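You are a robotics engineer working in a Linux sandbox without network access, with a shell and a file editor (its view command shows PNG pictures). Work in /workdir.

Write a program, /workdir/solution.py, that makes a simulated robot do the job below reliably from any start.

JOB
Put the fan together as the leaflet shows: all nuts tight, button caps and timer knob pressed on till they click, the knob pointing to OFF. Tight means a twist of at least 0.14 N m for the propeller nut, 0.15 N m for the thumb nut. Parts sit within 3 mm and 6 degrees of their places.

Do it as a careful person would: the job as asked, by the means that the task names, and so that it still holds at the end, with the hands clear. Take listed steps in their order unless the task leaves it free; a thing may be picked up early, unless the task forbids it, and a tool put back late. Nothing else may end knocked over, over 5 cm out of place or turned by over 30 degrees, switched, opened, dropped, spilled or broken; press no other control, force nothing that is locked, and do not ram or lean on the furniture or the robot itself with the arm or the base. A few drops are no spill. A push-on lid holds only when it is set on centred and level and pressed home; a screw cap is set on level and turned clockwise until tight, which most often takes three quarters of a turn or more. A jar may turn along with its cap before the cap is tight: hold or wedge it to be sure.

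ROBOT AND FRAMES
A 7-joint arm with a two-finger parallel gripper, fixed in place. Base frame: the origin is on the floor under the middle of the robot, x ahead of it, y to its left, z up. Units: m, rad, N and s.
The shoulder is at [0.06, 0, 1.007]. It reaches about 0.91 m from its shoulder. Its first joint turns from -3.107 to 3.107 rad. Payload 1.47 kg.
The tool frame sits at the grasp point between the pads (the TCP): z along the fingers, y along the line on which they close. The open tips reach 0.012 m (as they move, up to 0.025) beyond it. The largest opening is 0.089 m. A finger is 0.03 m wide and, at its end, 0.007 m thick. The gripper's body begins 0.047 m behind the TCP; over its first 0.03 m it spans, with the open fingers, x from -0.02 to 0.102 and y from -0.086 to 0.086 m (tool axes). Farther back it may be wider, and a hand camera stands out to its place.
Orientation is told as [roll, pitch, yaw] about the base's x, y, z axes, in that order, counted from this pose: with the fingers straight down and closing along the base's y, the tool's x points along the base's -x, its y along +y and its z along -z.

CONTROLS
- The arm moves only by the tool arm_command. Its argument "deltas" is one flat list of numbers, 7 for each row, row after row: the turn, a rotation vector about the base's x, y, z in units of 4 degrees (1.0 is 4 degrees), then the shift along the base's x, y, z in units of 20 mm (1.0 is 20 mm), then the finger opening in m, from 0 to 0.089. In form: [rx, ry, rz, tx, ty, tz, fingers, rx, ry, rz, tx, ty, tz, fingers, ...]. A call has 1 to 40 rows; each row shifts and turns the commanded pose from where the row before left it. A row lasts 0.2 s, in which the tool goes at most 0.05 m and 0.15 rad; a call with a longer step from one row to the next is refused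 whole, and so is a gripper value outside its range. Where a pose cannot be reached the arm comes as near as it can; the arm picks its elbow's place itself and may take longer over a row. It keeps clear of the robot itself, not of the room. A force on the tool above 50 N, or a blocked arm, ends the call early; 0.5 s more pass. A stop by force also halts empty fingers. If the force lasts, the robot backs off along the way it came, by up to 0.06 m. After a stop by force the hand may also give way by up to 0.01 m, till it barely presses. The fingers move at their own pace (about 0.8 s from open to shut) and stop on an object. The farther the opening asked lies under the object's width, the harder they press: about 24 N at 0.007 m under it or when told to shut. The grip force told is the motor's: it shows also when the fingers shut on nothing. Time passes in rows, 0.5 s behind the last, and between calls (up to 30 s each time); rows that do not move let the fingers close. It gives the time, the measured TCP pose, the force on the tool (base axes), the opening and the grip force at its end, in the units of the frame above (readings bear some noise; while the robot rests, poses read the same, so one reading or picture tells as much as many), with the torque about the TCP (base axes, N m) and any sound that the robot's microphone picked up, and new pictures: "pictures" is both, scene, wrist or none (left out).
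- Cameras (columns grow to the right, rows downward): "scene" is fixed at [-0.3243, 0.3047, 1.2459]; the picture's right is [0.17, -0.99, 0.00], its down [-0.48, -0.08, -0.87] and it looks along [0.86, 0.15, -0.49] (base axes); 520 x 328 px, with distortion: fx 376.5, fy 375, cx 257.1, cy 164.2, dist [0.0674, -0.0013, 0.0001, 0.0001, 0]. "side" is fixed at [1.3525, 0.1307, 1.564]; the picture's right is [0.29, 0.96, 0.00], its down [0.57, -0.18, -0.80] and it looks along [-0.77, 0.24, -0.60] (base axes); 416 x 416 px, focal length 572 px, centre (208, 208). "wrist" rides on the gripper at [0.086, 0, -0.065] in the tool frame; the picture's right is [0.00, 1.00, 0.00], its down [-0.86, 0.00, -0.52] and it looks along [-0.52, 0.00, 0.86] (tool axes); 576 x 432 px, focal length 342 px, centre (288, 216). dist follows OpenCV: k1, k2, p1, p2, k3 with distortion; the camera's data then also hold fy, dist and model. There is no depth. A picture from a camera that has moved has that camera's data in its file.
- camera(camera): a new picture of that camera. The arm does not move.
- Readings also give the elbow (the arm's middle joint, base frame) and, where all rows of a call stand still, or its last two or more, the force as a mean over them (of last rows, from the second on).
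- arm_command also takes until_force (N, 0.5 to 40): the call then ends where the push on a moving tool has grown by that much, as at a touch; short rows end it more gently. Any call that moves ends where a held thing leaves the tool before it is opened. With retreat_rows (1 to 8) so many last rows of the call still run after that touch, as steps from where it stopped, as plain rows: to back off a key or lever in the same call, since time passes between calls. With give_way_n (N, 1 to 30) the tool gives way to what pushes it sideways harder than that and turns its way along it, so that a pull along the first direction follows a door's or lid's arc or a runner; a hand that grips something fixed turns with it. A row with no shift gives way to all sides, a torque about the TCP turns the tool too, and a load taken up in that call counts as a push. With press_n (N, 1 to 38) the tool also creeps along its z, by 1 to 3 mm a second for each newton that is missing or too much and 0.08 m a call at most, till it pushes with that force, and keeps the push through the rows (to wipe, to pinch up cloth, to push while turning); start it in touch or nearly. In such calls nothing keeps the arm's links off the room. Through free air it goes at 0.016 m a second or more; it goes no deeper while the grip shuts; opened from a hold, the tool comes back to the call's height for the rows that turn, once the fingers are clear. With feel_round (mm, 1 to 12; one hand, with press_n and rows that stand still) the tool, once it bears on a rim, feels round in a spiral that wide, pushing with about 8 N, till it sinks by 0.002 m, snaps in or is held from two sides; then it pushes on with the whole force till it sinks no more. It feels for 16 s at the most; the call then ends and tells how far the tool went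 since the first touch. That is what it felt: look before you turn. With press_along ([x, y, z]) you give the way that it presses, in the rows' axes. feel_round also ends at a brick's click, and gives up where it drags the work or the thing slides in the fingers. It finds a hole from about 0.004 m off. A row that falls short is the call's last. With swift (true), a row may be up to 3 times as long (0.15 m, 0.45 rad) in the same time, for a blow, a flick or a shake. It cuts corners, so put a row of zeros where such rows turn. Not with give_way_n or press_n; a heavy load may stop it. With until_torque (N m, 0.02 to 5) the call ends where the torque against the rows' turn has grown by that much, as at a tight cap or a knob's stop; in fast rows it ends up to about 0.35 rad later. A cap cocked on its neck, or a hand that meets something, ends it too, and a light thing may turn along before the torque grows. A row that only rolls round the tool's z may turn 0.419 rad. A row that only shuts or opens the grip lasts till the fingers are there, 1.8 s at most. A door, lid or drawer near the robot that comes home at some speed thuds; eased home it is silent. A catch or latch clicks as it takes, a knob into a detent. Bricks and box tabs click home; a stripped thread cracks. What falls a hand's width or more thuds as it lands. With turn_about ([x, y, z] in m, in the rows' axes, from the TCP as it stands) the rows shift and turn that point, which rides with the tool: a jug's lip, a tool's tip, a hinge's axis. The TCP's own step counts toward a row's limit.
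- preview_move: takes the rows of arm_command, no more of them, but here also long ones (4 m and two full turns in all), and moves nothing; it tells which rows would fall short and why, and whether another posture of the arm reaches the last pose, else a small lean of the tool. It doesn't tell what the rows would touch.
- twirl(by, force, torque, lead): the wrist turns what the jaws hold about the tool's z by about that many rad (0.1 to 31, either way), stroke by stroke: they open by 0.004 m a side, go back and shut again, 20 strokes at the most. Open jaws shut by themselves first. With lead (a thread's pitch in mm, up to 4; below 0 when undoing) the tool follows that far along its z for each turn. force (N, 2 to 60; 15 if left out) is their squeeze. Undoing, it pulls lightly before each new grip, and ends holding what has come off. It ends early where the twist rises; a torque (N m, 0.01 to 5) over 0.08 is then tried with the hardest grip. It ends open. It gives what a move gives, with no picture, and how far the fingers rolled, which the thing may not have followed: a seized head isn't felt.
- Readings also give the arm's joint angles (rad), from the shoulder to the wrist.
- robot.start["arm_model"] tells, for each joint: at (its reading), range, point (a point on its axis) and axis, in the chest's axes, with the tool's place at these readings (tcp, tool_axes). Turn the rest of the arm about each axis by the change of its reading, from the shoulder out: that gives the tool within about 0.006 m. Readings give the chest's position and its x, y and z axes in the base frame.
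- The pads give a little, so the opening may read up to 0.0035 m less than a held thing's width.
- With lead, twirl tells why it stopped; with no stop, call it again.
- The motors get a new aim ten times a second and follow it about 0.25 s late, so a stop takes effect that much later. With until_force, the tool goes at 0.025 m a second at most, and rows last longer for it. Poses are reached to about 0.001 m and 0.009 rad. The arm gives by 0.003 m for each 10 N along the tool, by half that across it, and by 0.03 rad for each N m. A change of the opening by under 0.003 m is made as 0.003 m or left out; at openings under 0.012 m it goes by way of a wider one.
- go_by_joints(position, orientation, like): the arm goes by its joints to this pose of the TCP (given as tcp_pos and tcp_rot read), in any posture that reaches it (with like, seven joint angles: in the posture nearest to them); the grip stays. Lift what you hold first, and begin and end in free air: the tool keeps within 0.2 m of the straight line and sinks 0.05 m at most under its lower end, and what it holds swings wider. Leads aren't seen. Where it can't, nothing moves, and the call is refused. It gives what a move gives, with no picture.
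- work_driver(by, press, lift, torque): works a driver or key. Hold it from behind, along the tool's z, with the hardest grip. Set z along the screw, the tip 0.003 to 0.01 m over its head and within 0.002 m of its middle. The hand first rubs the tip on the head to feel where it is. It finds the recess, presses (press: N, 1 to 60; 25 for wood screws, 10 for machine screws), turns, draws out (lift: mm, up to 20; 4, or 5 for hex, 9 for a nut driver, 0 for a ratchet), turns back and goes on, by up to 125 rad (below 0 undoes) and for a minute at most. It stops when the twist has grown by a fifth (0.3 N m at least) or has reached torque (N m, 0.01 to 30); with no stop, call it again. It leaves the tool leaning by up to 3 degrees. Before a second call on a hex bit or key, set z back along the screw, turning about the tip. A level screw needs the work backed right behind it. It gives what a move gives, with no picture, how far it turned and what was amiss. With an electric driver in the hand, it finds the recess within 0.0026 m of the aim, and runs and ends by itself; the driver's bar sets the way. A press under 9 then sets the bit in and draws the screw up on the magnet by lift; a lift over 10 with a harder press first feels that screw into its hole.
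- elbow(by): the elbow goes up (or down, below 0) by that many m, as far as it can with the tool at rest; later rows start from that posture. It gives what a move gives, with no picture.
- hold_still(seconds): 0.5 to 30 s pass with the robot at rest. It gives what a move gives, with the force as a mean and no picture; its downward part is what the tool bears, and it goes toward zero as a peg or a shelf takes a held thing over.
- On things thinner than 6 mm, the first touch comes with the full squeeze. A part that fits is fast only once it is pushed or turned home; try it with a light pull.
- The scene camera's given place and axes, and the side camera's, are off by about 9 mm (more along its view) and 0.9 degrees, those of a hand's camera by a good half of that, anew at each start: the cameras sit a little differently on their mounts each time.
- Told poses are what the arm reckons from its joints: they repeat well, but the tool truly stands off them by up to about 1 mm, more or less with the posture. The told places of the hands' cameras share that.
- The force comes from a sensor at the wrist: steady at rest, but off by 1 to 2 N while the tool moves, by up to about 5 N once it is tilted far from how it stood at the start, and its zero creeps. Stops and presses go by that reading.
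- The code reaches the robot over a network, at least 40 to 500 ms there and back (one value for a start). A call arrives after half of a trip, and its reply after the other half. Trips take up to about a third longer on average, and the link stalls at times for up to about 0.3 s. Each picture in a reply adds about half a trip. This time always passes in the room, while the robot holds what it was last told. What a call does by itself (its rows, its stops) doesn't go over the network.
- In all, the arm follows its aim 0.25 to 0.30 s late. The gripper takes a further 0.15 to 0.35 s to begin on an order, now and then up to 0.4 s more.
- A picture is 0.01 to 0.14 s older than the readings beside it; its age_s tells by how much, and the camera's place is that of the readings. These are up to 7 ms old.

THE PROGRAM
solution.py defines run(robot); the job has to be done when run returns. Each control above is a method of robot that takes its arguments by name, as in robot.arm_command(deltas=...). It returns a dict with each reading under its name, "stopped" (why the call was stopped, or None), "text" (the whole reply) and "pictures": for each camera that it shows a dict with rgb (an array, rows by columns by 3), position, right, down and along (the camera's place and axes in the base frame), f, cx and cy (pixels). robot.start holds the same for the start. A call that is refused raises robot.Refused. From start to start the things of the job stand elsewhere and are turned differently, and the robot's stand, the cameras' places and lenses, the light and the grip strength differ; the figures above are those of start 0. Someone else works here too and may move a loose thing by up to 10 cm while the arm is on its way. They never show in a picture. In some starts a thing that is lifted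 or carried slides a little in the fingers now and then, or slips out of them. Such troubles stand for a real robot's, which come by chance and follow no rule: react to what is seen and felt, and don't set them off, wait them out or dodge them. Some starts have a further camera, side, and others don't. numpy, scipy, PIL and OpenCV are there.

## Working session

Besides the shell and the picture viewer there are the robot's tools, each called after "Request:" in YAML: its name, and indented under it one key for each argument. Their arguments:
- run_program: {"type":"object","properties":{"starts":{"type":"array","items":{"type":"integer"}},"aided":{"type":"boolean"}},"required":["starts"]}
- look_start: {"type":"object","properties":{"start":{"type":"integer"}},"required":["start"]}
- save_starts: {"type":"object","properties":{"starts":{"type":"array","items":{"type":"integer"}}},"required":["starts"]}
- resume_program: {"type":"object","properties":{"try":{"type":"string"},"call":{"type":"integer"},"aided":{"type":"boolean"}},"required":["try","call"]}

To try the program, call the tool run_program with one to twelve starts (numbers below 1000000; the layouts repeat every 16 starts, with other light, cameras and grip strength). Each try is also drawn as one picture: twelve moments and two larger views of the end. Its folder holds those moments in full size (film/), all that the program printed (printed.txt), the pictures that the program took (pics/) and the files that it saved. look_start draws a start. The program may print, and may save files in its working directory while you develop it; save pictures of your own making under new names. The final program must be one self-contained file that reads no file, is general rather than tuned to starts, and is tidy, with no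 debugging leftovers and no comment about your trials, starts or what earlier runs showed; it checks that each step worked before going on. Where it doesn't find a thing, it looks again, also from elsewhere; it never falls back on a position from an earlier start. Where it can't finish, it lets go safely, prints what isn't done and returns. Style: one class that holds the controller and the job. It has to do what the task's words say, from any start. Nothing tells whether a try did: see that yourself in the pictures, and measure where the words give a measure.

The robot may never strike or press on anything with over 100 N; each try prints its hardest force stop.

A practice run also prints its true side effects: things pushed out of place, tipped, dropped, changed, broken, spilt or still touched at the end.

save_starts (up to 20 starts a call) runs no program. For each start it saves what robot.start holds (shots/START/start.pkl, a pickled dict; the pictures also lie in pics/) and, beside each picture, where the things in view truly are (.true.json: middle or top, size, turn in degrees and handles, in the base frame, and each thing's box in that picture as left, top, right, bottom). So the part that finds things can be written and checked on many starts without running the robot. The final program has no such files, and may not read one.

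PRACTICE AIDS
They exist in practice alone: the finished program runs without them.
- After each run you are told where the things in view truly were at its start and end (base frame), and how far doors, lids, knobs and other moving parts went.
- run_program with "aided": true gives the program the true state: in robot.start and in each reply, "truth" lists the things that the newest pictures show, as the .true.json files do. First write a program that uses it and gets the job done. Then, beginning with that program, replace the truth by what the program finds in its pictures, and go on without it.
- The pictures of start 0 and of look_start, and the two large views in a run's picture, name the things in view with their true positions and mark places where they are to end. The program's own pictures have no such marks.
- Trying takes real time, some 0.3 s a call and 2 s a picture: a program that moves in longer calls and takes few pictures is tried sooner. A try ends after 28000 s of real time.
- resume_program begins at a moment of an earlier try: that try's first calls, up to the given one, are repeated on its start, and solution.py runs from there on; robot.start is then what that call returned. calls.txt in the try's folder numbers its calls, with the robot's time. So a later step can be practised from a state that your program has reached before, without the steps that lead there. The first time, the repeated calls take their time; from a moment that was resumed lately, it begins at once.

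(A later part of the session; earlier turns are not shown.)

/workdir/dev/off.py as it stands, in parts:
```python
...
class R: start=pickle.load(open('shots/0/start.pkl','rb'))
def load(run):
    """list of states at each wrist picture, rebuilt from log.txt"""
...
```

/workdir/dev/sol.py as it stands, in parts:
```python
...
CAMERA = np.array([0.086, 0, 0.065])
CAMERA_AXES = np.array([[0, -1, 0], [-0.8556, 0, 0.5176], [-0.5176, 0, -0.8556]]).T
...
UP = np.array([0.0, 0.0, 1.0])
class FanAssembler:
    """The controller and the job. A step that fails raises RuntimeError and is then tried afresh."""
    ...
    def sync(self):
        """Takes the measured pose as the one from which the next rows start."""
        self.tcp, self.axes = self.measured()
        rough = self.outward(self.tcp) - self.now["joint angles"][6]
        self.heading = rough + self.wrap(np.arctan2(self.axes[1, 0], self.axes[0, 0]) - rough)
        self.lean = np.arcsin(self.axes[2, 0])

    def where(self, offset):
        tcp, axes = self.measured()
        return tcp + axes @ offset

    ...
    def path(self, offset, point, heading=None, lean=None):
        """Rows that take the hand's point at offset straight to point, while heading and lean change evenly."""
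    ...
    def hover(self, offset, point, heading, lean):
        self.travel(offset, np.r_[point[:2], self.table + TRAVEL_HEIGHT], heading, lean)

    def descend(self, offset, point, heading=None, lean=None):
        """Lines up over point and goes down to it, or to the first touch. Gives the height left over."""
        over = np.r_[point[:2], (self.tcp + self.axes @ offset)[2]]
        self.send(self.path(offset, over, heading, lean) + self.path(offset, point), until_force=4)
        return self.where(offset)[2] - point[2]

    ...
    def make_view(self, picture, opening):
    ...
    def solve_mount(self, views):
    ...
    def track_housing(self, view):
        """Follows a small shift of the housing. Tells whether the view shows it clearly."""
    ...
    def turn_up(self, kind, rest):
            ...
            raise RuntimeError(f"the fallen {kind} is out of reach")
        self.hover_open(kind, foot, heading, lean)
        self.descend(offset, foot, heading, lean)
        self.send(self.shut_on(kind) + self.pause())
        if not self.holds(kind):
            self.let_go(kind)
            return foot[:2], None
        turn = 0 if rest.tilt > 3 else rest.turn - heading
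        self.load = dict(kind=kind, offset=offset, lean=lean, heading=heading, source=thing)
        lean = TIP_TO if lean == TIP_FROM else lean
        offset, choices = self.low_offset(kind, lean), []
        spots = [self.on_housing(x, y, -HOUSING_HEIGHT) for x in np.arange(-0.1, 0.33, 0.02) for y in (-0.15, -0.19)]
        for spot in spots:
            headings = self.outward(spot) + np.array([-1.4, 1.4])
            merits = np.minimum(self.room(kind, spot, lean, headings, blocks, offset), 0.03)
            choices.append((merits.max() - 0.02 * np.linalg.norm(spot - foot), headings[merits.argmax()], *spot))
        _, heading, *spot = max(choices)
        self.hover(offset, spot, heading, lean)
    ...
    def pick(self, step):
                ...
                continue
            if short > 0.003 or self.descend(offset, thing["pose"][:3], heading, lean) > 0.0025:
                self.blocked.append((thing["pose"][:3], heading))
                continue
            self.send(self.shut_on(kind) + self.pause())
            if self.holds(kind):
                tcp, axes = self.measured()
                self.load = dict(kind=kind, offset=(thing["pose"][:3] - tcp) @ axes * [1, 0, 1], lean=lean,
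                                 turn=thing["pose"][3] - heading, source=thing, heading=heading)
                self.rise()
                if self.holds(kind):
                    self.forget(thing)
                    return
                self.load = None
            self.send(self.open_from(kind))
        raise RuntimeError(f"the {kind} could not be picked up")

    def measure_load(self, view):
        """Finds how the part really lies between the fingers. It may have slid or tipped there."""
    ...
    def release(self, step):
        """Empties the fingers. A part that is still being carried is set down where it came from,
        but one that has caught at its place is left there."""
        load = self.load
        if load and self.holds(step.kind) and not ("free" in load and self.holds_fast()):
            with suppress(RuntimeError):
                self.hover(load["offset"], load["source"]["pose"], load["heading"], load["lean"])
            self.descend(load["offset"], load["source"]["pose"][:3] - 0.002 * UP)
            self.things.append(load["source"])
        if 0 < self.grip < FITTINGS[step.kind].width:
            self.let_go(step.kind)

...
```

View /workdir/tmp/m267.png

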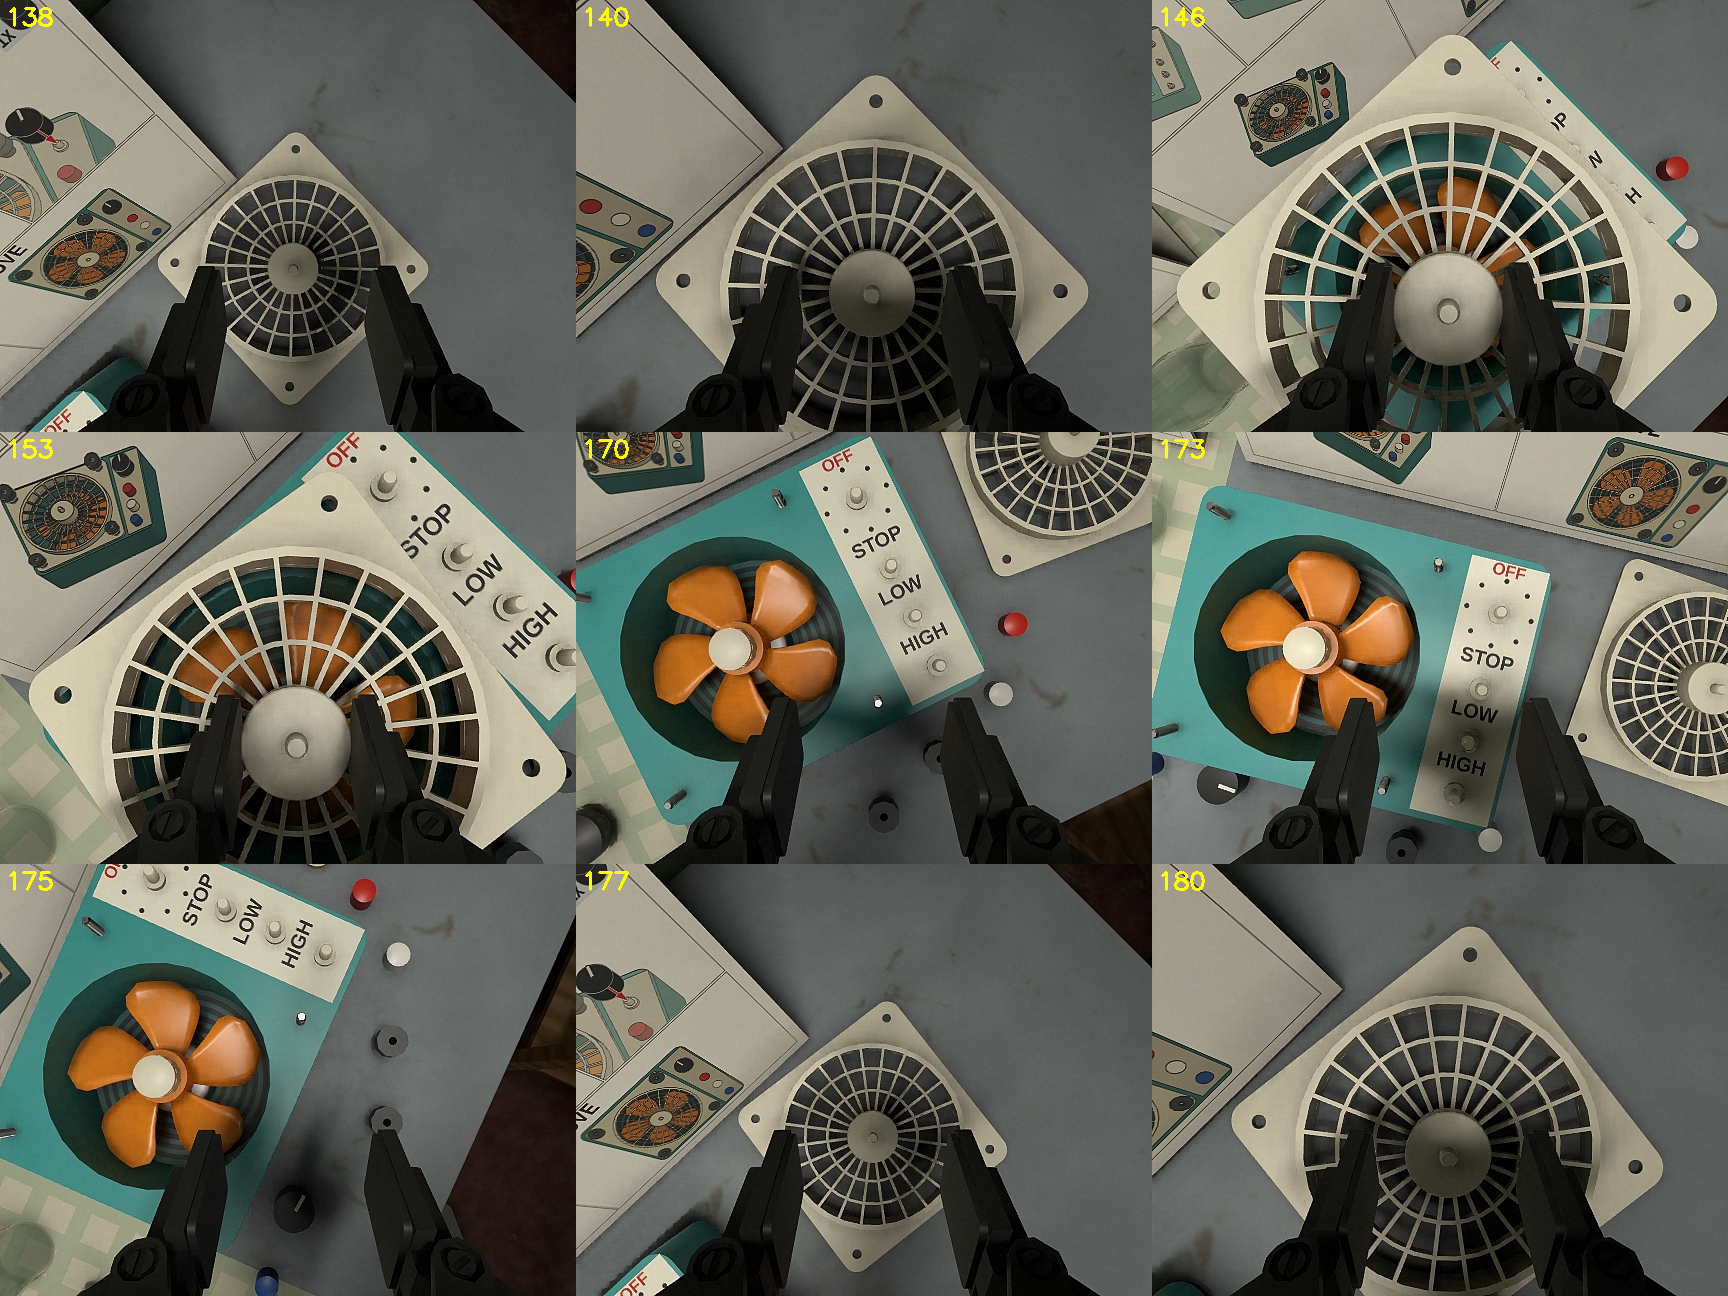

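```bash
cd /workdir && cat dev/build.sh; ls dev tmp | head -100; cat tmp/only.py; cat dev/log.py 2>/dev/null
```

```text
#!/bin/bash
cd /workdir; cat dev/sol.py dev/hooks.py "$@" > solution.py; python -m py_compile solution.py && wc -l dev/sol.py
dev:
arc.py
ba0.py
ba1.py
ba2.py
base.py
build.sh
collect.py
crops.py
hooks.py
jplot.py
log.sh
mont.py
off.py
p1.py
p2.py
p3.py
p4.py
s2.sh
sec.sh
sol.py
sol_039.py
sol_044.py
sol_050.py
sol_052.py
sol_053.py
sol_056.py
sol_062.py
sol_066.py
sol_069.py
stat.py
t1.py
t10.py
t11.py
t12.py
t13.py
t14.py
t15.py
t16.py
t17.py
t18.py
t19.py
t2.py
t20.py
t21.py
t22.py
t23.py
t24.py
t3.py
t4.py
t5.py
t6.py
t7.py
t8.py
t9.py
vis.py
vis2.py

tmp:
a.png
all_scene.png
all_side.png
all_wrist.png
b.png
cal.pkl
cal0.npy
cal0b.npy
drop.py
faces.pkl
inv.pkl
loads.pkl
loads0.pkl
loads1.pkl
m267.png
only.py
q.py
rec.py
rounds.pkl
sol_v029.py
t8b.py
things.pkl
tints.pkl
truth.pkl
truth.py
v.py
DROP=["grille"]; STEPS[:]=[STEPS[i] for i in (0,1,2,3,5)]; ROUNDS=4
```

```bash
cd /workdir && cat dev/hooks.py; cat dev/t24.py | head -60; echo 'STEPS[:]=STEPS[:4]' > tmp/four.py
```

```text
# ---------------------------------------------------------------- development log
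import time, traceback
np.set_printoptions(precision=4, suppress=True, linewidth=250)
LOG = open("log.txt", "w")
KEYS = ('t','tcp_pos','tcp_rot','force','ft_torque','opening','finger_force','joint angles','stopped','text','pictures','elbow','chest position','chest axes','truth',"joints allow a turn about the tool's z of",'mean force','stops so far')
NAME = {'shaft spacer':'spacer','orange propeller':'propeller','front grille':'grille','blue button cap':'blue cap','white button cap':'white cap','red button cap':'red cap','timer knob':'knob'}
def log(*a): print(*a, file=LOG, flush=True)
class Spy:
    def __init__(s, r): s.r = r; s.start = r.start; s.Refused = r.Refused; s.n = 0; s.pics = 0; s.truth = []; s.t = 0
    def __getattr__(s, name):
        def call(**k):
            o = getattr(s.r, name)(**k); s.n += 1; s.t = o.get('t', s.t)
            if name == 'camera':
                s.truth = o.get('truth') or []; log(f'  #{s.n} picture'); return o
            extra = [l for l in o['text'].split('\n') if l.split(':')[0] not in KEYS and l != o['stopped']]
            opts = {a: b for a, b in k.items() if a not in ('deltas', 'press_along')}
            log(f'  #{s.n}', o['t'], len(k.get('deltas', [])) // 7, opts or '', 'p', o['tcp_pos'], 'r', o['tcp_rot'], 'F', o['force'], 'T', o['ft_torque'][2], 'op', o['opening'], o['finger_force'], 'J', np.round(o['joint angles'],2).tolist(), ('STOP ' + o['stopped'][:60]) if o['stopped'] else '', ' | '.join(extra)[:200])
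            return o
        return call
def short(x):
    if isinstance(x, dict): return {k: short(v) for k, v in x.items() if k in ('kind', 'pose', 'score', 'offset', 'lean', 'turn')} if 'image' not in x else 'view'
    if isinstance(x, Step): return f'{x.kind}({x.x},{x.y})'
    if isinstance(x, (tuple, list)): return [short(v) for v in x]
    if isinstance(x, np.ndarray): return x.round(4).tolist()
    if isinstance(x, (float, np.floating)): return round(float(x), 4)
    return x
def near_truth(self, kind, p):
    L = [t for t in self.robot.truth if NAME.get(t['name'], t['name']) == kind]
    if not L: return ''
    t = min(L, key=lambda t: np.linalg.norm(np.subtract(t['centre'][:2], p[:2])))
    return f"TRUTH {t['centre'][:2]} z {t['foot_top_z'][0]} yaw {t['yaw']} tilt {t['tilt']}"
def traced(name):
    f = getattr(FanAssembler, name)
    def g(self, *a, **k):
        if name in ('do_step', 'survey', 'check_housing', 'point_to_off', 'inspect', 'find_housing', 'click_home', 'tighten', 'screw_down', 'start_thread', 'stand_up', 'turn_up'): log('>>', name, short(a), 't', self.robot.t)
        try: r = f(self, *a, **k)
        except RuntimeError as e:
            log('!!', name, e); raise
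        more = ''
        if name in ('track_housing', 'calibrate'): more = f"{short(self.housing)} mount {short(self.mount) if name == 'calibrate' else ''} " + near_truth(self, 'fan housing', self.housing)
        if name == 'survey': more = [(t['kind'], short(t['pose'][:2]), round(float(t['score']), 1)) for t in self.things]
        if name in ('still_there','seen_close'): more = near_truth(self, a[0]['kind'], a[0]['pose'])
        if name == 'measure_load': p = self.where(self.load['offset']); more = f"{short(self.load)} foot {short(p)} yaw {np.degrees(self.heading + self.load['turn']):.1f} " + near_truth(self, self.load['kind'], p)
        if name == 'study': more = near_truth(self, a[0], a[1] if r is None else r[-2:])
        if name == 'search_fan': more = [short(t) for t in self.things if t['kind']==a[0]] + [near_truth(self, a[0], self.housing)]
        if name == 'pick': more = short(self.load)
        if name == 'height_on_place': more = near_truth(self, a[0].kind, self.seat(a[0], 0))
        if name == 'pointer' and len(self.done) < 11: return r
        if name in ('track_housing','measure_load','height_on_place','still_there','seen_close'): more += f' shares {self.shares[-5:]}'
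        if name == 'survey': r, r0 = None, r
        log('<<', name, short(a) if name in ('still_there','seen_close') else '', short(r), more)
        return r0 if name == 'survey' else r
    setattr(FanAssembler, name, g)
for n in 'do_step survey inspect point_to_off off_error check_housing find_housing click_home tighten calibrate track_housing still_there plan_grasp measure_load pick height_on_place descend twist holds_fast seen_close screw_down start_thread suspects search_fan reset_posture study stand_up turn_up'.split():
    if hasattr(FanAssembler, n): traced(n)
_fit = FanAssembler.fit
def run(robot):
    t0 = time.time(); A = FanAssembler(Spy(robot))
    try: A.assemble()
    except Exception: log(traceback.format_exc()); print(traceback.format_exc()[-400:])
    print('done', len(A.done), 'sim', A.robot.t, 'real', round(time.time() - t0))

def _fit2(self, *a, **k):
    r = _fit(self, *a, **k); self.shares = getattr(self, 'shares', [])[-7:] + [round(float(r[1]), 2)]; return r
FanAssembler.fit = _fit2
from off import *
import time
for run in sorted(glob.glob('runs/055*')+glob.glob('runs/062*')+glob.glob('runs/067*')):
    S=load(run)
    for k in [k for k in sorted(S) if 'measure_load' in S[k]['next'] and S[k]['load']['kind']=='grille'][:1]:
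        out=[]
        for wrong in (0,0.07):
            self,view=setup(S[k]); ld=dict(S[k]['load'],source={}); ld['offset']=np.array(ld['offset']); ld['turn']+=wrong; self.load=ld
            t=time.time(); self.measure_load(view); ref=eval(S[k]['next'][S[k]['next'].index('{'):S[k]['next'].index('}')+1])
            out.append((((ld['offset']-ref['offset'])*1000).round(1).tolist(),round((ld['turn']-ref['turn'])*1000),round((ld['lean']-ref['lean'])*1000),round(time.time()-t,1)))
        print(run[5:],*out,flush=True)
```

```bash
cd /workdir && dev/build.sh tmp/four.py
```

```text
1305 dev/sol.py
```

Request:
run_program:
  starts: [267]
  aided: true

```text
start 267: the program ran to its end; ended at 271 s after 118 calls; force stops 0; side effects: none; picture: runs/070_start267/film.png
truly, at the start (base frame, m): shaft spacer middle [0.193, 0.37, 0.745], turned -50.0 degrees; orange propeller middle [0.672, 0.401, 0.75], turned -86.0 degrees; front grille middle [0.63, 0.611, 0.757], turned 0.0 degrees; propeller nut middle [0.491, 0.386, 0.748], turned 84.0 degrees; thumb nut middle [0.428, 0.423, 0.751], turned 105.0 degrees; thumb nut middle [0.369, 0.401, 0.751], turned -115.0 degrees; thumb nut middle [0.139, 0.332, 0.751], turned 176.0 degrees; thumb nut middle [0.137, 0.558, 0.751], turned 63.0 degrees; red button cap middle [0.531, 0.491, 0.747], turned 150.0 degrees; white button cap middle [0.496, 0.446, 0.747], turned -107.0 degrees; blue button cap middle [0.207, 0.433, 0.747], turned -43.0 degrees; timer knob middle [0.273, 0.438, 0.749], turned -95.0 degrees; lamp tank middle [-0.006, 0.56, 0.773], turned 0.0 degrees; glass chimney middle [0.145, 0.63, 0.802], turned 0.0 degrees; burner collar middle [-0.065, 0.41, 0.753], turned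 0.0 degrees; round reflector middle [-0.225, 0.64, 0.81], turned 0.0 degrees
truly, at the end (base frame, m): shaft spacer middle [0.335, 0.565, 0.773], turned -55.0 degrees; orange propeller middle [0.338, 0.565, 0.788], turned -56.0 degrees; front grille middle [0.335, 0.565, 0.823], turned 0.0 degrees; propeller nut middle [0.335, 0.565, 0.806], turned -86.0 degrees; thumb nut middle [0.428, 0.423, 0.751], turned 105.0 degrees; thumb nut middle [0.369, 0.401, 0.751], turned -115.0 degrees; thumb nut middle [0.139, 0.332, 0.751], turned 176.0 degrees; thumb nut middle [0.137, 0.558, 0.751], turned 63.0 degrees; red button cap middle [0.531, 0.491, 0.747], turned 150.0 degrees; white button cap middle [0.496, 0.446, 0.747], turned -107.0 degrees; blue button cap middle [0.207, 0.433, 0.747], turned -43.0 degrees; timer knob middle [0.273, 0.438, 0.749], turned -95.0 degrees; fan housing middle [0.362, 0.565, 0.781], turned 0.0 degrees; smoke cap middle [0.14, 0.49, 0.754], turned 0.0 degrees; glass chimney middle [0.145, 0.63, 0.802], turned 0.0 degrees; leaflet middle [0.435, 0.794, 0.873], turned 0.0 degrees
done 4 sim 270.0 real 200
```

```bash
cd /workdir && cp dev/sol_069.py solution.py; sed -n '/do_step.*grille/,$p' runs/070*/log.txt | cut -c1-330
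```

```text
>> do_step ['grille(0,0)'] t 236.6
<< plan_grasp  [0.8213, 0.6] 
  #103 238.1 1  p [0.3975, 0.4891, 0.9135] r [0.009, 0.541, -2.009] F [-0.6, 0.6, 0.2] T -0.1 op 0.0396 0.0 J [1.29, 0.22, -0.31, 2.15, 0.5, 0.26, -0.57]  
  #104 240.3 7  p [0.6246, 0.6049, 0.9281] r [0.007, 0.599, -2.318] F [-0.4, 0.1, -0.3] T -0.05 op 0.0514 0.1 J [1.01, 1.05, -0.42, 0.85, 0.48, 0.71, -0.19]  
  #105 picture
<< still_there [{'kind': 'grille', 'pose': [0.6284, 0.6108, 0.7399, 0.0064], 'score': 2.0}] True TRUTH [0.63, 0.611] z 0.74 yaw 0.0 tilt 0 shares [0.42, 0.42, 0.42, 0.5, 0.36]
<< plan_grasp  [0.8214, 0.6] 
  #106 246.5 4 {'until_force': 4} p [0.6233, 0.6065, 0.8199] r [-0.005, 0.602, -2.323] F [-0.8, 0.7, 0.0] T -0.12 op 0.0514 0.0 J [1.0, 1.18, -0.34, 0.91, 0.5, 0.5, -0.24]  
<< descend  0.0008 
  #107 picture
<< seen_close [{'kind': 'grille', 'pose': [0.6283, 0.6106, 0.7399, 0.0065], 'score': 2.0}] True TRUTH [0.63, 0.611] z 0.74 yaw 0.0 tilt 0 shares [0.42, 0.42, 0.5, 0.36, 0.92]
  #108 249.3 2 {'until_force': 4} p [0.6238, 0.6054, 0.7842] r [0.005, 0.602, -2.316] F [-0.7, 0.6, 0.0] T -0.12 op 0.0514 0.1 J [1.0, 1.26, -0.36, 0.88, 0.56, 0.47, -0.26]  
<< descend  0.0001 
  #109 250.8 2  p [0.6234, 0.6057, 0.784] r [0.005, 0.602, -2.316] F [-0.6, 0.6, 0.2] T -0.09 op 0.04 22.7 J [1.0, 1.26, -0.36, 0.88, 0.56, 0.47, -0.26]  
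  #110 252.5 4  p [0.6234, 0.6057, 0.9289] r [0.005, 0.602, -2.316] F [-0.7, 0.6, -0.8] T -0.11 op 0.04 23.1 J [1.01, 1.04, -0.41, 0.86, 0.47, 0.7, -0.19]  
<< pick  None {'kind': 'grille', 'offset': [-0.0192, -0.0, -0.0403], 'lean': 0.6, 'turn': -0.8149}
  #111 254.9 8  p [0.3288, 0.5592, 0.9286] r [0.003, 0.599, -2.323] F [-0.5, 0.5, -1.0] T -0.1 op 0.04 22.9 J [2.01, 0.39, -0.88, 2.08, 0.23, 0.25, 0.22]  
  #112 picture
<< measure_load  None {'kind': 'grille', 'offset': [-0.0196, 0.0004, -0.041], 'lean': 0.6016, 'turn': -0.8179} foot [0.3333, 0.5645, 0.8837] yaw 0.0 TRUTH [0.335, 0.565] z 0.884 yaw 0.0 tilt 0 shares [0.24, 0.21, 0.22, 0.26, 0.19]
  #113 263.0 3 {'until_force': 4} p [0.33, 0.5591, 0.8762] r [0.005, 0.6, -2.323] F [-0.8, 0.4, -1.2] T -0.1 op 0.04 23.2 J [1.87, 0.48, -0.71, 2.1, 0.31, 0.12, 0.18]  
<< descend  -0.0001 
  #114 265.6 2 {'until_force': 4} p [0.3291, 0.5593, 0.8499] r [0.004, 0.607, -2.323] F [-0.4, 0.1, -0.1] T -0.06 op 0.04 22.9 J [1.8, 0.52, -0.63, 2.11, 0.35, 0.05, 0.16] STOP stopped in row 2: the force on the tool changed by as much a 
<< descend  0.0016 
  #115 267.1 2  p [0.3292, 0.5591, 0.8499] r [-0.007, 0.606, -2.33] F [-0.6, 0.6, -0.1] T -0.11 op 0.0522 0.1 J [1.78, 0.52, -0.61, 2.11, 0.35, 0.05, 0.16]  
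>> inspect ['grille(0,0)'] t 267.1
  #116 268.4 2  p [0.3293, 0.5585, 0.9137] r [-0.008, 0.602, -2.328] F [-0.6, 0.5, -0.1] T -0.11 op 0.0522 0.1 J [1.95, 0.4, -0.81, 2.1, 0.25, 0.2, 0.21]  
  #117 270.0 4  p [0.3981, 0.4889, 0.9234] r [-0.007, 0.546, -2.026] F [-0.4, 0.6, 0.1] T -0.08 op 0.0522 0.0 J [1.37, 0.21, -0.4, 2.14, 0.53, 0.3, -0.59]  
  #118 picture
<< track_housing  True [0.3339, 0.5642, 0.8054, -0.0001] mount  TRUTH [0.362, 0.565] z 0.74 yaw 0.0 tilt 0 shares [0.22, 0.26, 0.19, 0.7, 0.7]
<< height_on_place  -0.0003 TRUTH [0.335, 0.565] z 0.806 yaw 0.0 tilt 0 shares [0.7, 0.9, 0.9, 0.9, 0.28]
<< inspect  [-0.0003, True] 
<< do_step  None 
```

```bash
cd /workdir && cat dev/off.py; cat runs/069_start267/pics/146_wrist.json; cat runs/069_start267/pics/153_wrist.json; grep -n "calibrate" runs/070*/log.txt | cut -c1-250
```

```text
import sys,glob,pickle,json,re,os; sys.path.insert(0,'dev')
from sol import *
import sol
np.set_printoptions(precision=4,suppress=True,linewidth=220)
class R: start=pickle.load(open('shots/0/start.pkl','rb'))
def load(run):
    """list of states at each wrist picture, rebuilt from log.txt"""
    run=glob.glob(f'runs/*{run}')[-1] if not run.startswith('runs') else run
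    files=sorted(glob.glob(run+'/pics/*.png'),key=lambda f:int(os.path.basename(f).split('_')[0])); files=[f for f in files if '/000_' not in f]
    S={}; st=dict(mount=np.zeros(6),housing=None,done=[],load=None); k=0; L=open(run+'/log.txt').read().split('\n')
    for i,l in enumerate(L):
        m=re.match(r'  #(\d+) .* p (\[.*?\]) r (\[.*?\]) .* op (\S+)',l)
        if m: st.update(p=eval(m[2]),r=eval(m[3]),op=float(m[4]))
        m=re.match(r'<< (calibrate  None|track_housing  \w+) (\[.*?\]) mount (\[.*?\])?',l)
        if m:
            st['housing']=np.array(eval(m[2]))
            if m[3]: st['mount']=np.array(eval(m[3]))
        if l.startswith('>> do_step'): st['step']=l.split("'")[1]
        if l.startswith('<< do_step'): st['done']=st['done']+[st['step']]
        if l.startswith('<< pick'): st['load']=eval(l[l.index('{'):])
        m=re.match(r'  #(\d+) picture',l)
        if m:
            if k<len(files): S[int(m[1])]=dict(st,file=files[k],next=L[i+1])
            k+=1
    return S
def setup(s):
    A=FanAssembler(R); A.mount=s['mount']; A.housing=s['housing']; A.table=A.housing[2]-HOUSING_HEIGHT
    A.done=[x for x in STEPS if f'{x.kind}({x.x},{x.y})' in s['done']]
    A.now=dict(R.start,tcp_pos=s['p'],tcp_rot=s['r'],opening=s['op']); A.sync()
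    pic=json.load(open(s['file'][:-3]+'json')); pic['rgb']=cv2.imread(s['file'])[...,::-1].copy()
    v=A.make_view(pic,s['op']); v['rgb']=pic['rgb']
    return A,v
def crop(A,v,outline,size=130,scale=3,text='',colour=(0,255,255),gain=1):
    px=A.project(v,outline[:,:3]); m=(px.max(0)+px.min(0))/2
    im=v['rgb'][...,::-1].copy(); 
    if gain!=1: im=(255*(im/255.)**(1/gain)).astype(np.uint8)
    im[v['free']==0,0]//=2
    im=cv2.resize(cv2.getRectSubPix(im,(size,size),tuple(map(float,m))),None,fx=scale,fy=scale,interpolation=cv2.INTER_CUBIC)
    for p in (px-m)*scale+size*scale/2-0.5: cv2.circle(im,tuple(np.round(p).astype(int)),1 if scale>2 else 0,colour,-1)
    cv2.putText(im,text,(3,14),0,0.45,(0,0,255),1); return im
def sheet(ims,cols):
    ims=[cv2.resize(i,ims[0].shape[1::-1]) for i in ims]; ims+=[ims[0]*0]*(-len(ims)%cols)
    cv2.imwrite('tmp/a.png',np.vstack([np.hstack(ims[i:i+cols]) for i in range(0,len(ims),cols)]))
{"position": [0.3514, 0.5845, 1.03], "right": [0.7294, -0.6841, 0.0011], "down": [-0.6831, -0.7283, -0.0537], "along": [0.0375, 0.0385, -0.9986], "f": 341.5, "cx": 288.0, "cy": 216.0, "age_s": 0.042}{"position": [0.3536, 0.5832, 0.9683], "right": [0.7141, -0.7001, -0.0003], "down": [-0.6987, -0.7125, -0.0648], "along": [0.0451, 0.0465, -0.9979], "f": 341.5, "cx": 288.0, "cy": 216.0, "age_s": 0.017}18:<< calibrate  None [0.3341, 0.5647, 0.8054, -0.0015] mount [-0.0024, -0.0, -0.0045, -0.003, -0.0021, 0.0047] TRUTH [0.363, 0.565] z 0.74 yaw 0.0 tilt 0
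```

```bash
cd /workdir && cat > dev/t25.py <<'E'
from off import *
import importlib
D='runs/069_start267/pics/'
def state(A,n,op):
    pic=json.load(open(D+f'{n}_wrist.json')); pic['rgb']=cv2.imread(D+f'{n}_wrist.png')[...,::-1].copy()
    ax=np.array([pic['right'],pic['down'],pic['along']]).T@CAMERA_AXES.T
    tcp=np.array(pic['position'])-ax@CAMERA
    A.now=dict(R.start,tcp_pos=tcp,tcp_rot=Rotation.from_matrix(ax*[-1,-1,1]).as_euler('xyz'),opening=op); A.sync()
    v=A.make_view(pic,op); v['rgb']=pic['rgb']; return v
ims=[]
for mod in ('sol_066','sol_069'):
    M=importlib.import_module(mod)
    A=M.FanAssembler(R); A.housing=np.array([0.3341,0.5647,0.8054,0])
    A.solve_mount([state(A,n,0.089) for n in ('003','006','008','012','015','019')]); print(mod,A.mount,A.housing)
    for n in ('134','170','173'):
        A.track_housing(state(A,n,0.045)); print(n,A.housing)
    A.load=dict(kind='grille',offset=np.array([-0.0192,0,-0.0403]),lean=0.6,turn=-0.8149,source={})
    for n in ('146','153'):
        v=state(A,n,0.04); A.measure_load(v); print(n,A.load,A.where(A.load['offset']),np.degrees(A.heading+A.load['turn']), A.lean, A.heading)
E
python dev/t25.py
```

```text
sol_066 [-0.0025  0.     -0.0049 -0.0029 -0.0021  0.0051] [ 0.3341  0.5647  0.8057 -0.0018]
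134 [ 0.3336  0.5646  0.8057 -0.0009]
170 [ 0.3338  0.5644  0.8057 -0.0006]
173 [ 0.3334  0.5649  0.8057 -0.0005]
146 {'kind': 'grille', 'offset': array([-0.0189,  0.0003, -0.0407]), 'lean': np.float64(0.5998114581112814), 'turn': np.float64(-0.81790495195702), 'source': {}} [0.3326 0.5648 0.8836] 0.012064975880266665 0.5977981670324986 0.8181155255103043Traceback (most recent call last):
  File "/workdir/dev/t25.py", line 19, in <module>
    v=state(A,n,0.04); A.measure_load(v); print(n,A.load,A.where(A.load['offset']),np.degrees(A.heading+A.load['turn']), A.lean, A.heading)
                       ~~~~~~~~~~~~~~^^^
  File "/workdir/dev/sol_066.py", line 1021, in measure_load
    raise RuntimeError(f"the {kind} does not lie straight in the fingers")
RuntimeError: the grille does not lie straight in the fingers
```

```bash
cd /workdir && sed -i "s/for mod in ('sol_066','sol_069')/for mod in ('sol_069',)/" dev/t25.py && python dev/t25.py; grep -c . runs/069_start267/calls.txt; sed -n 112,123p runs/069_start267/calls.txt
```

```text
sol_069 [-0.0025  0.     -0.0049 -0.0029 -0.0021  0.0051] [ 0.3341  0.5647  0.8057 -0.0018]
134 [ 0.3336  0.5646  0.8057 -0.0009]
170 [ 0.3338  0.5644  0.8057 -0.0006]
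173 [ 0.3334  0.5649  0.8057 -0.0005]
146 {'kind': 'grille', 'offset': array([-0.0189,  0.0002, -0.0407]), 'lean': np.float64(0.5999231089883925), 'turn': np.float64(-0.8180812016730008), 'source': {}} [0.3327 0.5647 0.8836] 0.0019666110141846518 0.5977981670324986 0.8181155255103043
153 {'kind': 'grille', 'offset': array([-0.0186, -0.0005, -0.0437]), 'lean': np.float64(0.6629908899018587), 'turn': np.float64(-0.9134316260248722), 'source': {}} [0.3374 0.566  0.8193] -6.784485133714402 0.6088889174643142 0.7950200223889481
450
112 256.0 s arm_command
113 257.6 s arm_command
114 259.3 s arm_command
115 261.8 s arm_command
116 262.1 s camera
117 269.9 s arm_command
118 271.6 s arm_command
119 274.8 s arm_command
120 291.7 s arm_command
121 292.0 s camera
122 297.6 s arm_command
123 298.6 s arm_command
```

```bash
cd /workdir && python - <<'E'
import re
s=open('dev/sol.py').read()
a='''        self.load = dict(kind=kind, offset=offset, lean=lean, heading=heading, source=thing)
'''
b='''        self.load = dict(kind=kind, offset=offset, lean=lean, turn=-heading, source=thing)
'''
assert a in s; s=s.replace(a,b)
a='''turn=thing["pose"][3] - heading, source=thing, heading=heading)'''
b='''turn=thing["pose"][3] - heading, source=thing)'''
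assert a in s; s=s.replace(a,b)
a='''            with suppress(RuntimeError):
                self.hover(load["offset"], load["source"]["pose"], load["heading"], load["lean"])
            self.descend(load["offset"], load["source"]["pose"][:3] - 0.002 * UP)
'''
b='''            pose = load["source"]["pose"]
            with suppress(RuntimeError):
                self.hover(load["offset"], pose, pose[3] - load["turn"], load["lean"])
            self.descend(load["offset"], pose[:3] - 0.002 * UP)
'''
assert a in s; s=s.replace(a,b)
a='''A part that is still being carried is set down where it came from,
        but one'''
b='''A part that is still being carried is set down as and where it lay,
        but one'''
assert a in s; s=s.replace(a,b)
open('dev/sol.py','w').write(s)
E
grep -n '"heading"\]' dev/sol.py; diff dev/sol_069.py dev/sol.py
python - <<'E'
import cv2, numpy as np, glob, os
fs=sorted([f for f in glob.glob('/workdir/runs/069_start266/pics/*wrist.png')],key=lambda f:int(os.path.basename(f).split('_')[0]))
print(len(fs))
ims=[]
for f in fs[12:]:
    im=cv2.resize(cv2.imread(f),(192,144),interpolation=cv2.INTER_AREA); cv2.putText(im,os.path.basename(f)[:3],(2,14),0,0.5,(0,255,255),1); ims.append(im)
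ims+=[ims[0]*0]*(-len(ims)%9)
cv2.imwrite('/workdir/tmp/m266.png',np.vstack([np.hstack(ims[i:i+9]) for i in range(0,len(ims),9)]))
E
```

```text
796c796
<         self.load = dict(kind=kind, offset=offset, lean=lean, heading=heading, source=thing)
---
>         self.load = dict(kind=kind, offset=offset, lean=lean, turn=-heading, source=thing)
993c993
<                                  turn=thing["pose"][3] - heading, source=thing, heading=heading)
---
>                                  turn=thing["pose"][3] - heading, source=thing)
1083c1083
<         """Empties the fingers. A part that is still being carried is set down where it came from,
---
>         """Empties the fingers. A part that is still being carried is set down as and where it lay,
1086a1087
>             pose = load["source"]["pose"]
1088,1089c1089,1090
<                 self.hover(load["offset"], load["source"]["pose"], load["heading"], load["lean"])
<             self.descend(load["offset"], load["source"]["pose"][:3] - 0.002 * UP)
---
>                 self.hover(load["offset"], pose, pose[3] - load["turn"], load["lean"])
>             self.descend(load["offset"], pose[:3] - 0.002 * UP)
76
```

View /workdir/tmp/m266.png

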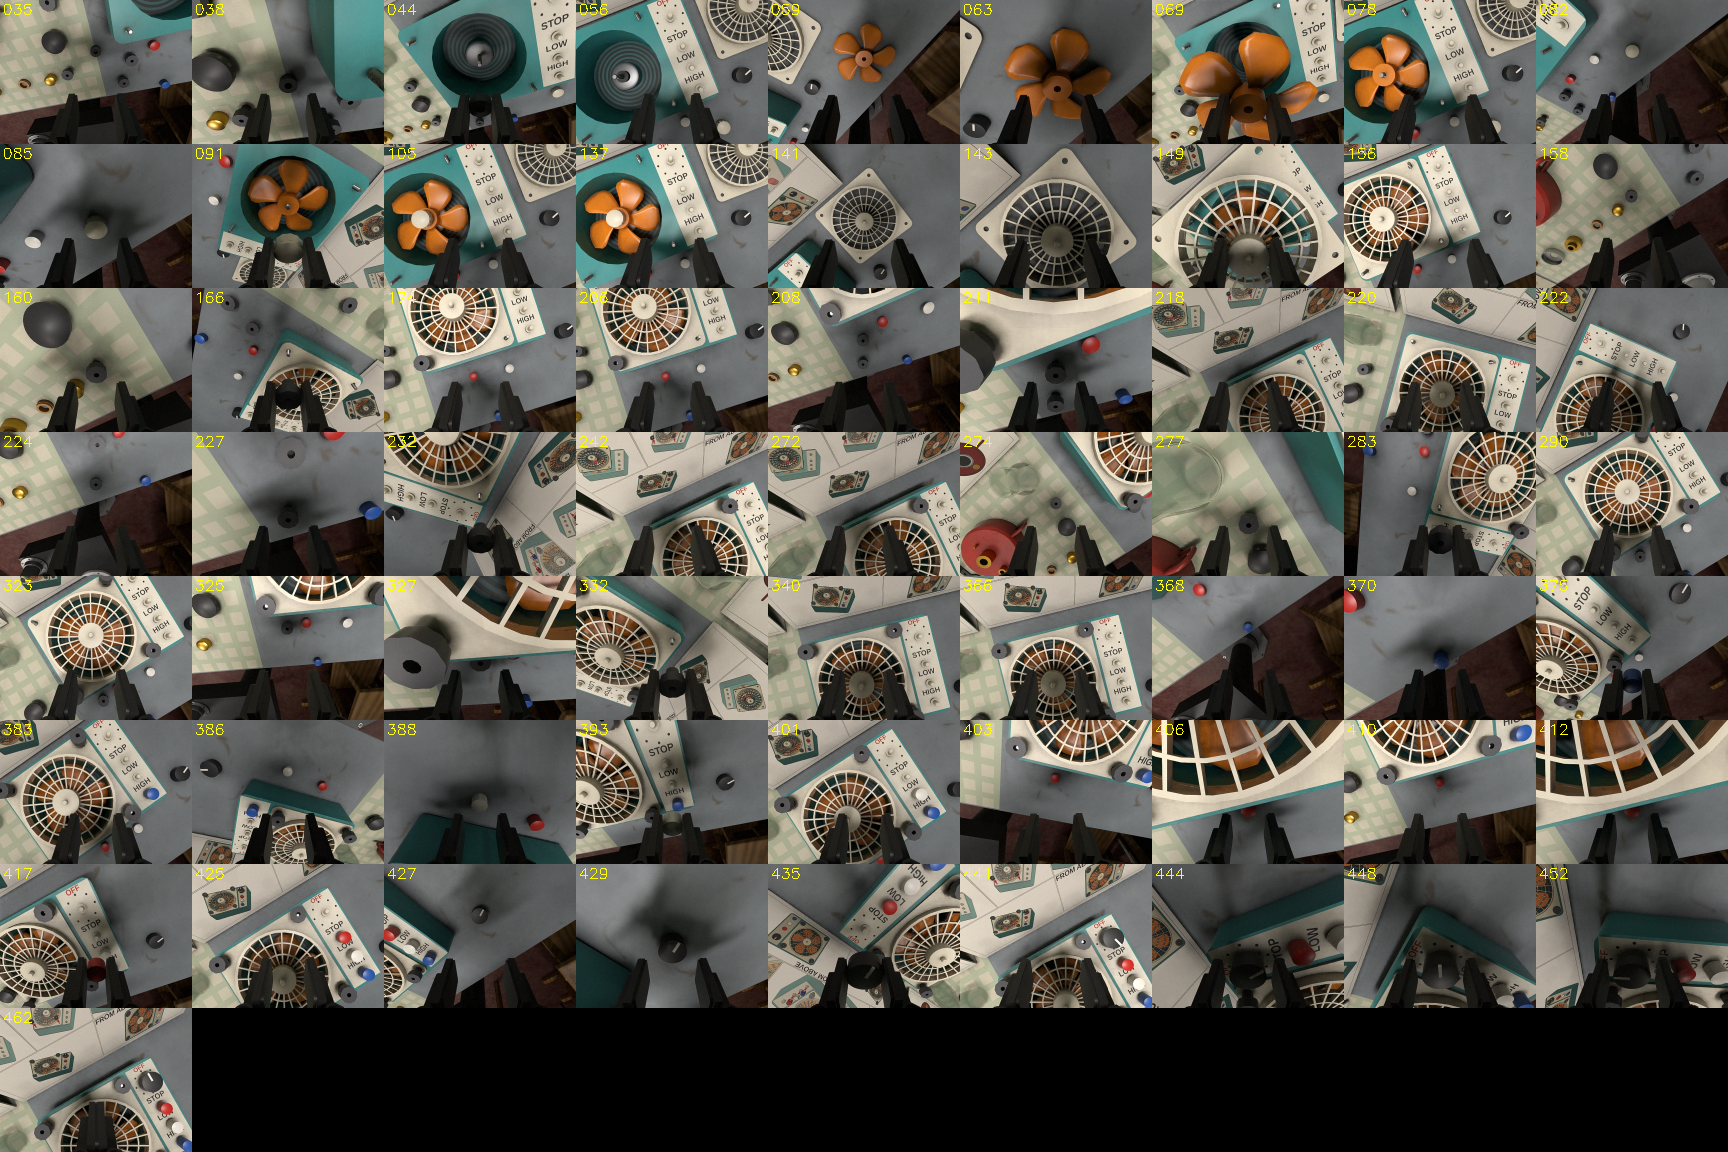

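```bash
cd /workdir && cp dev/sol.py solution.py && cp dev/sol.py dev/sol_071.py && python -m pyflakes solution.py 2>&1 | head; awk 'length>120' solution.py | wc -l
```

```text
python3.13: No module named pyflakes
0
```

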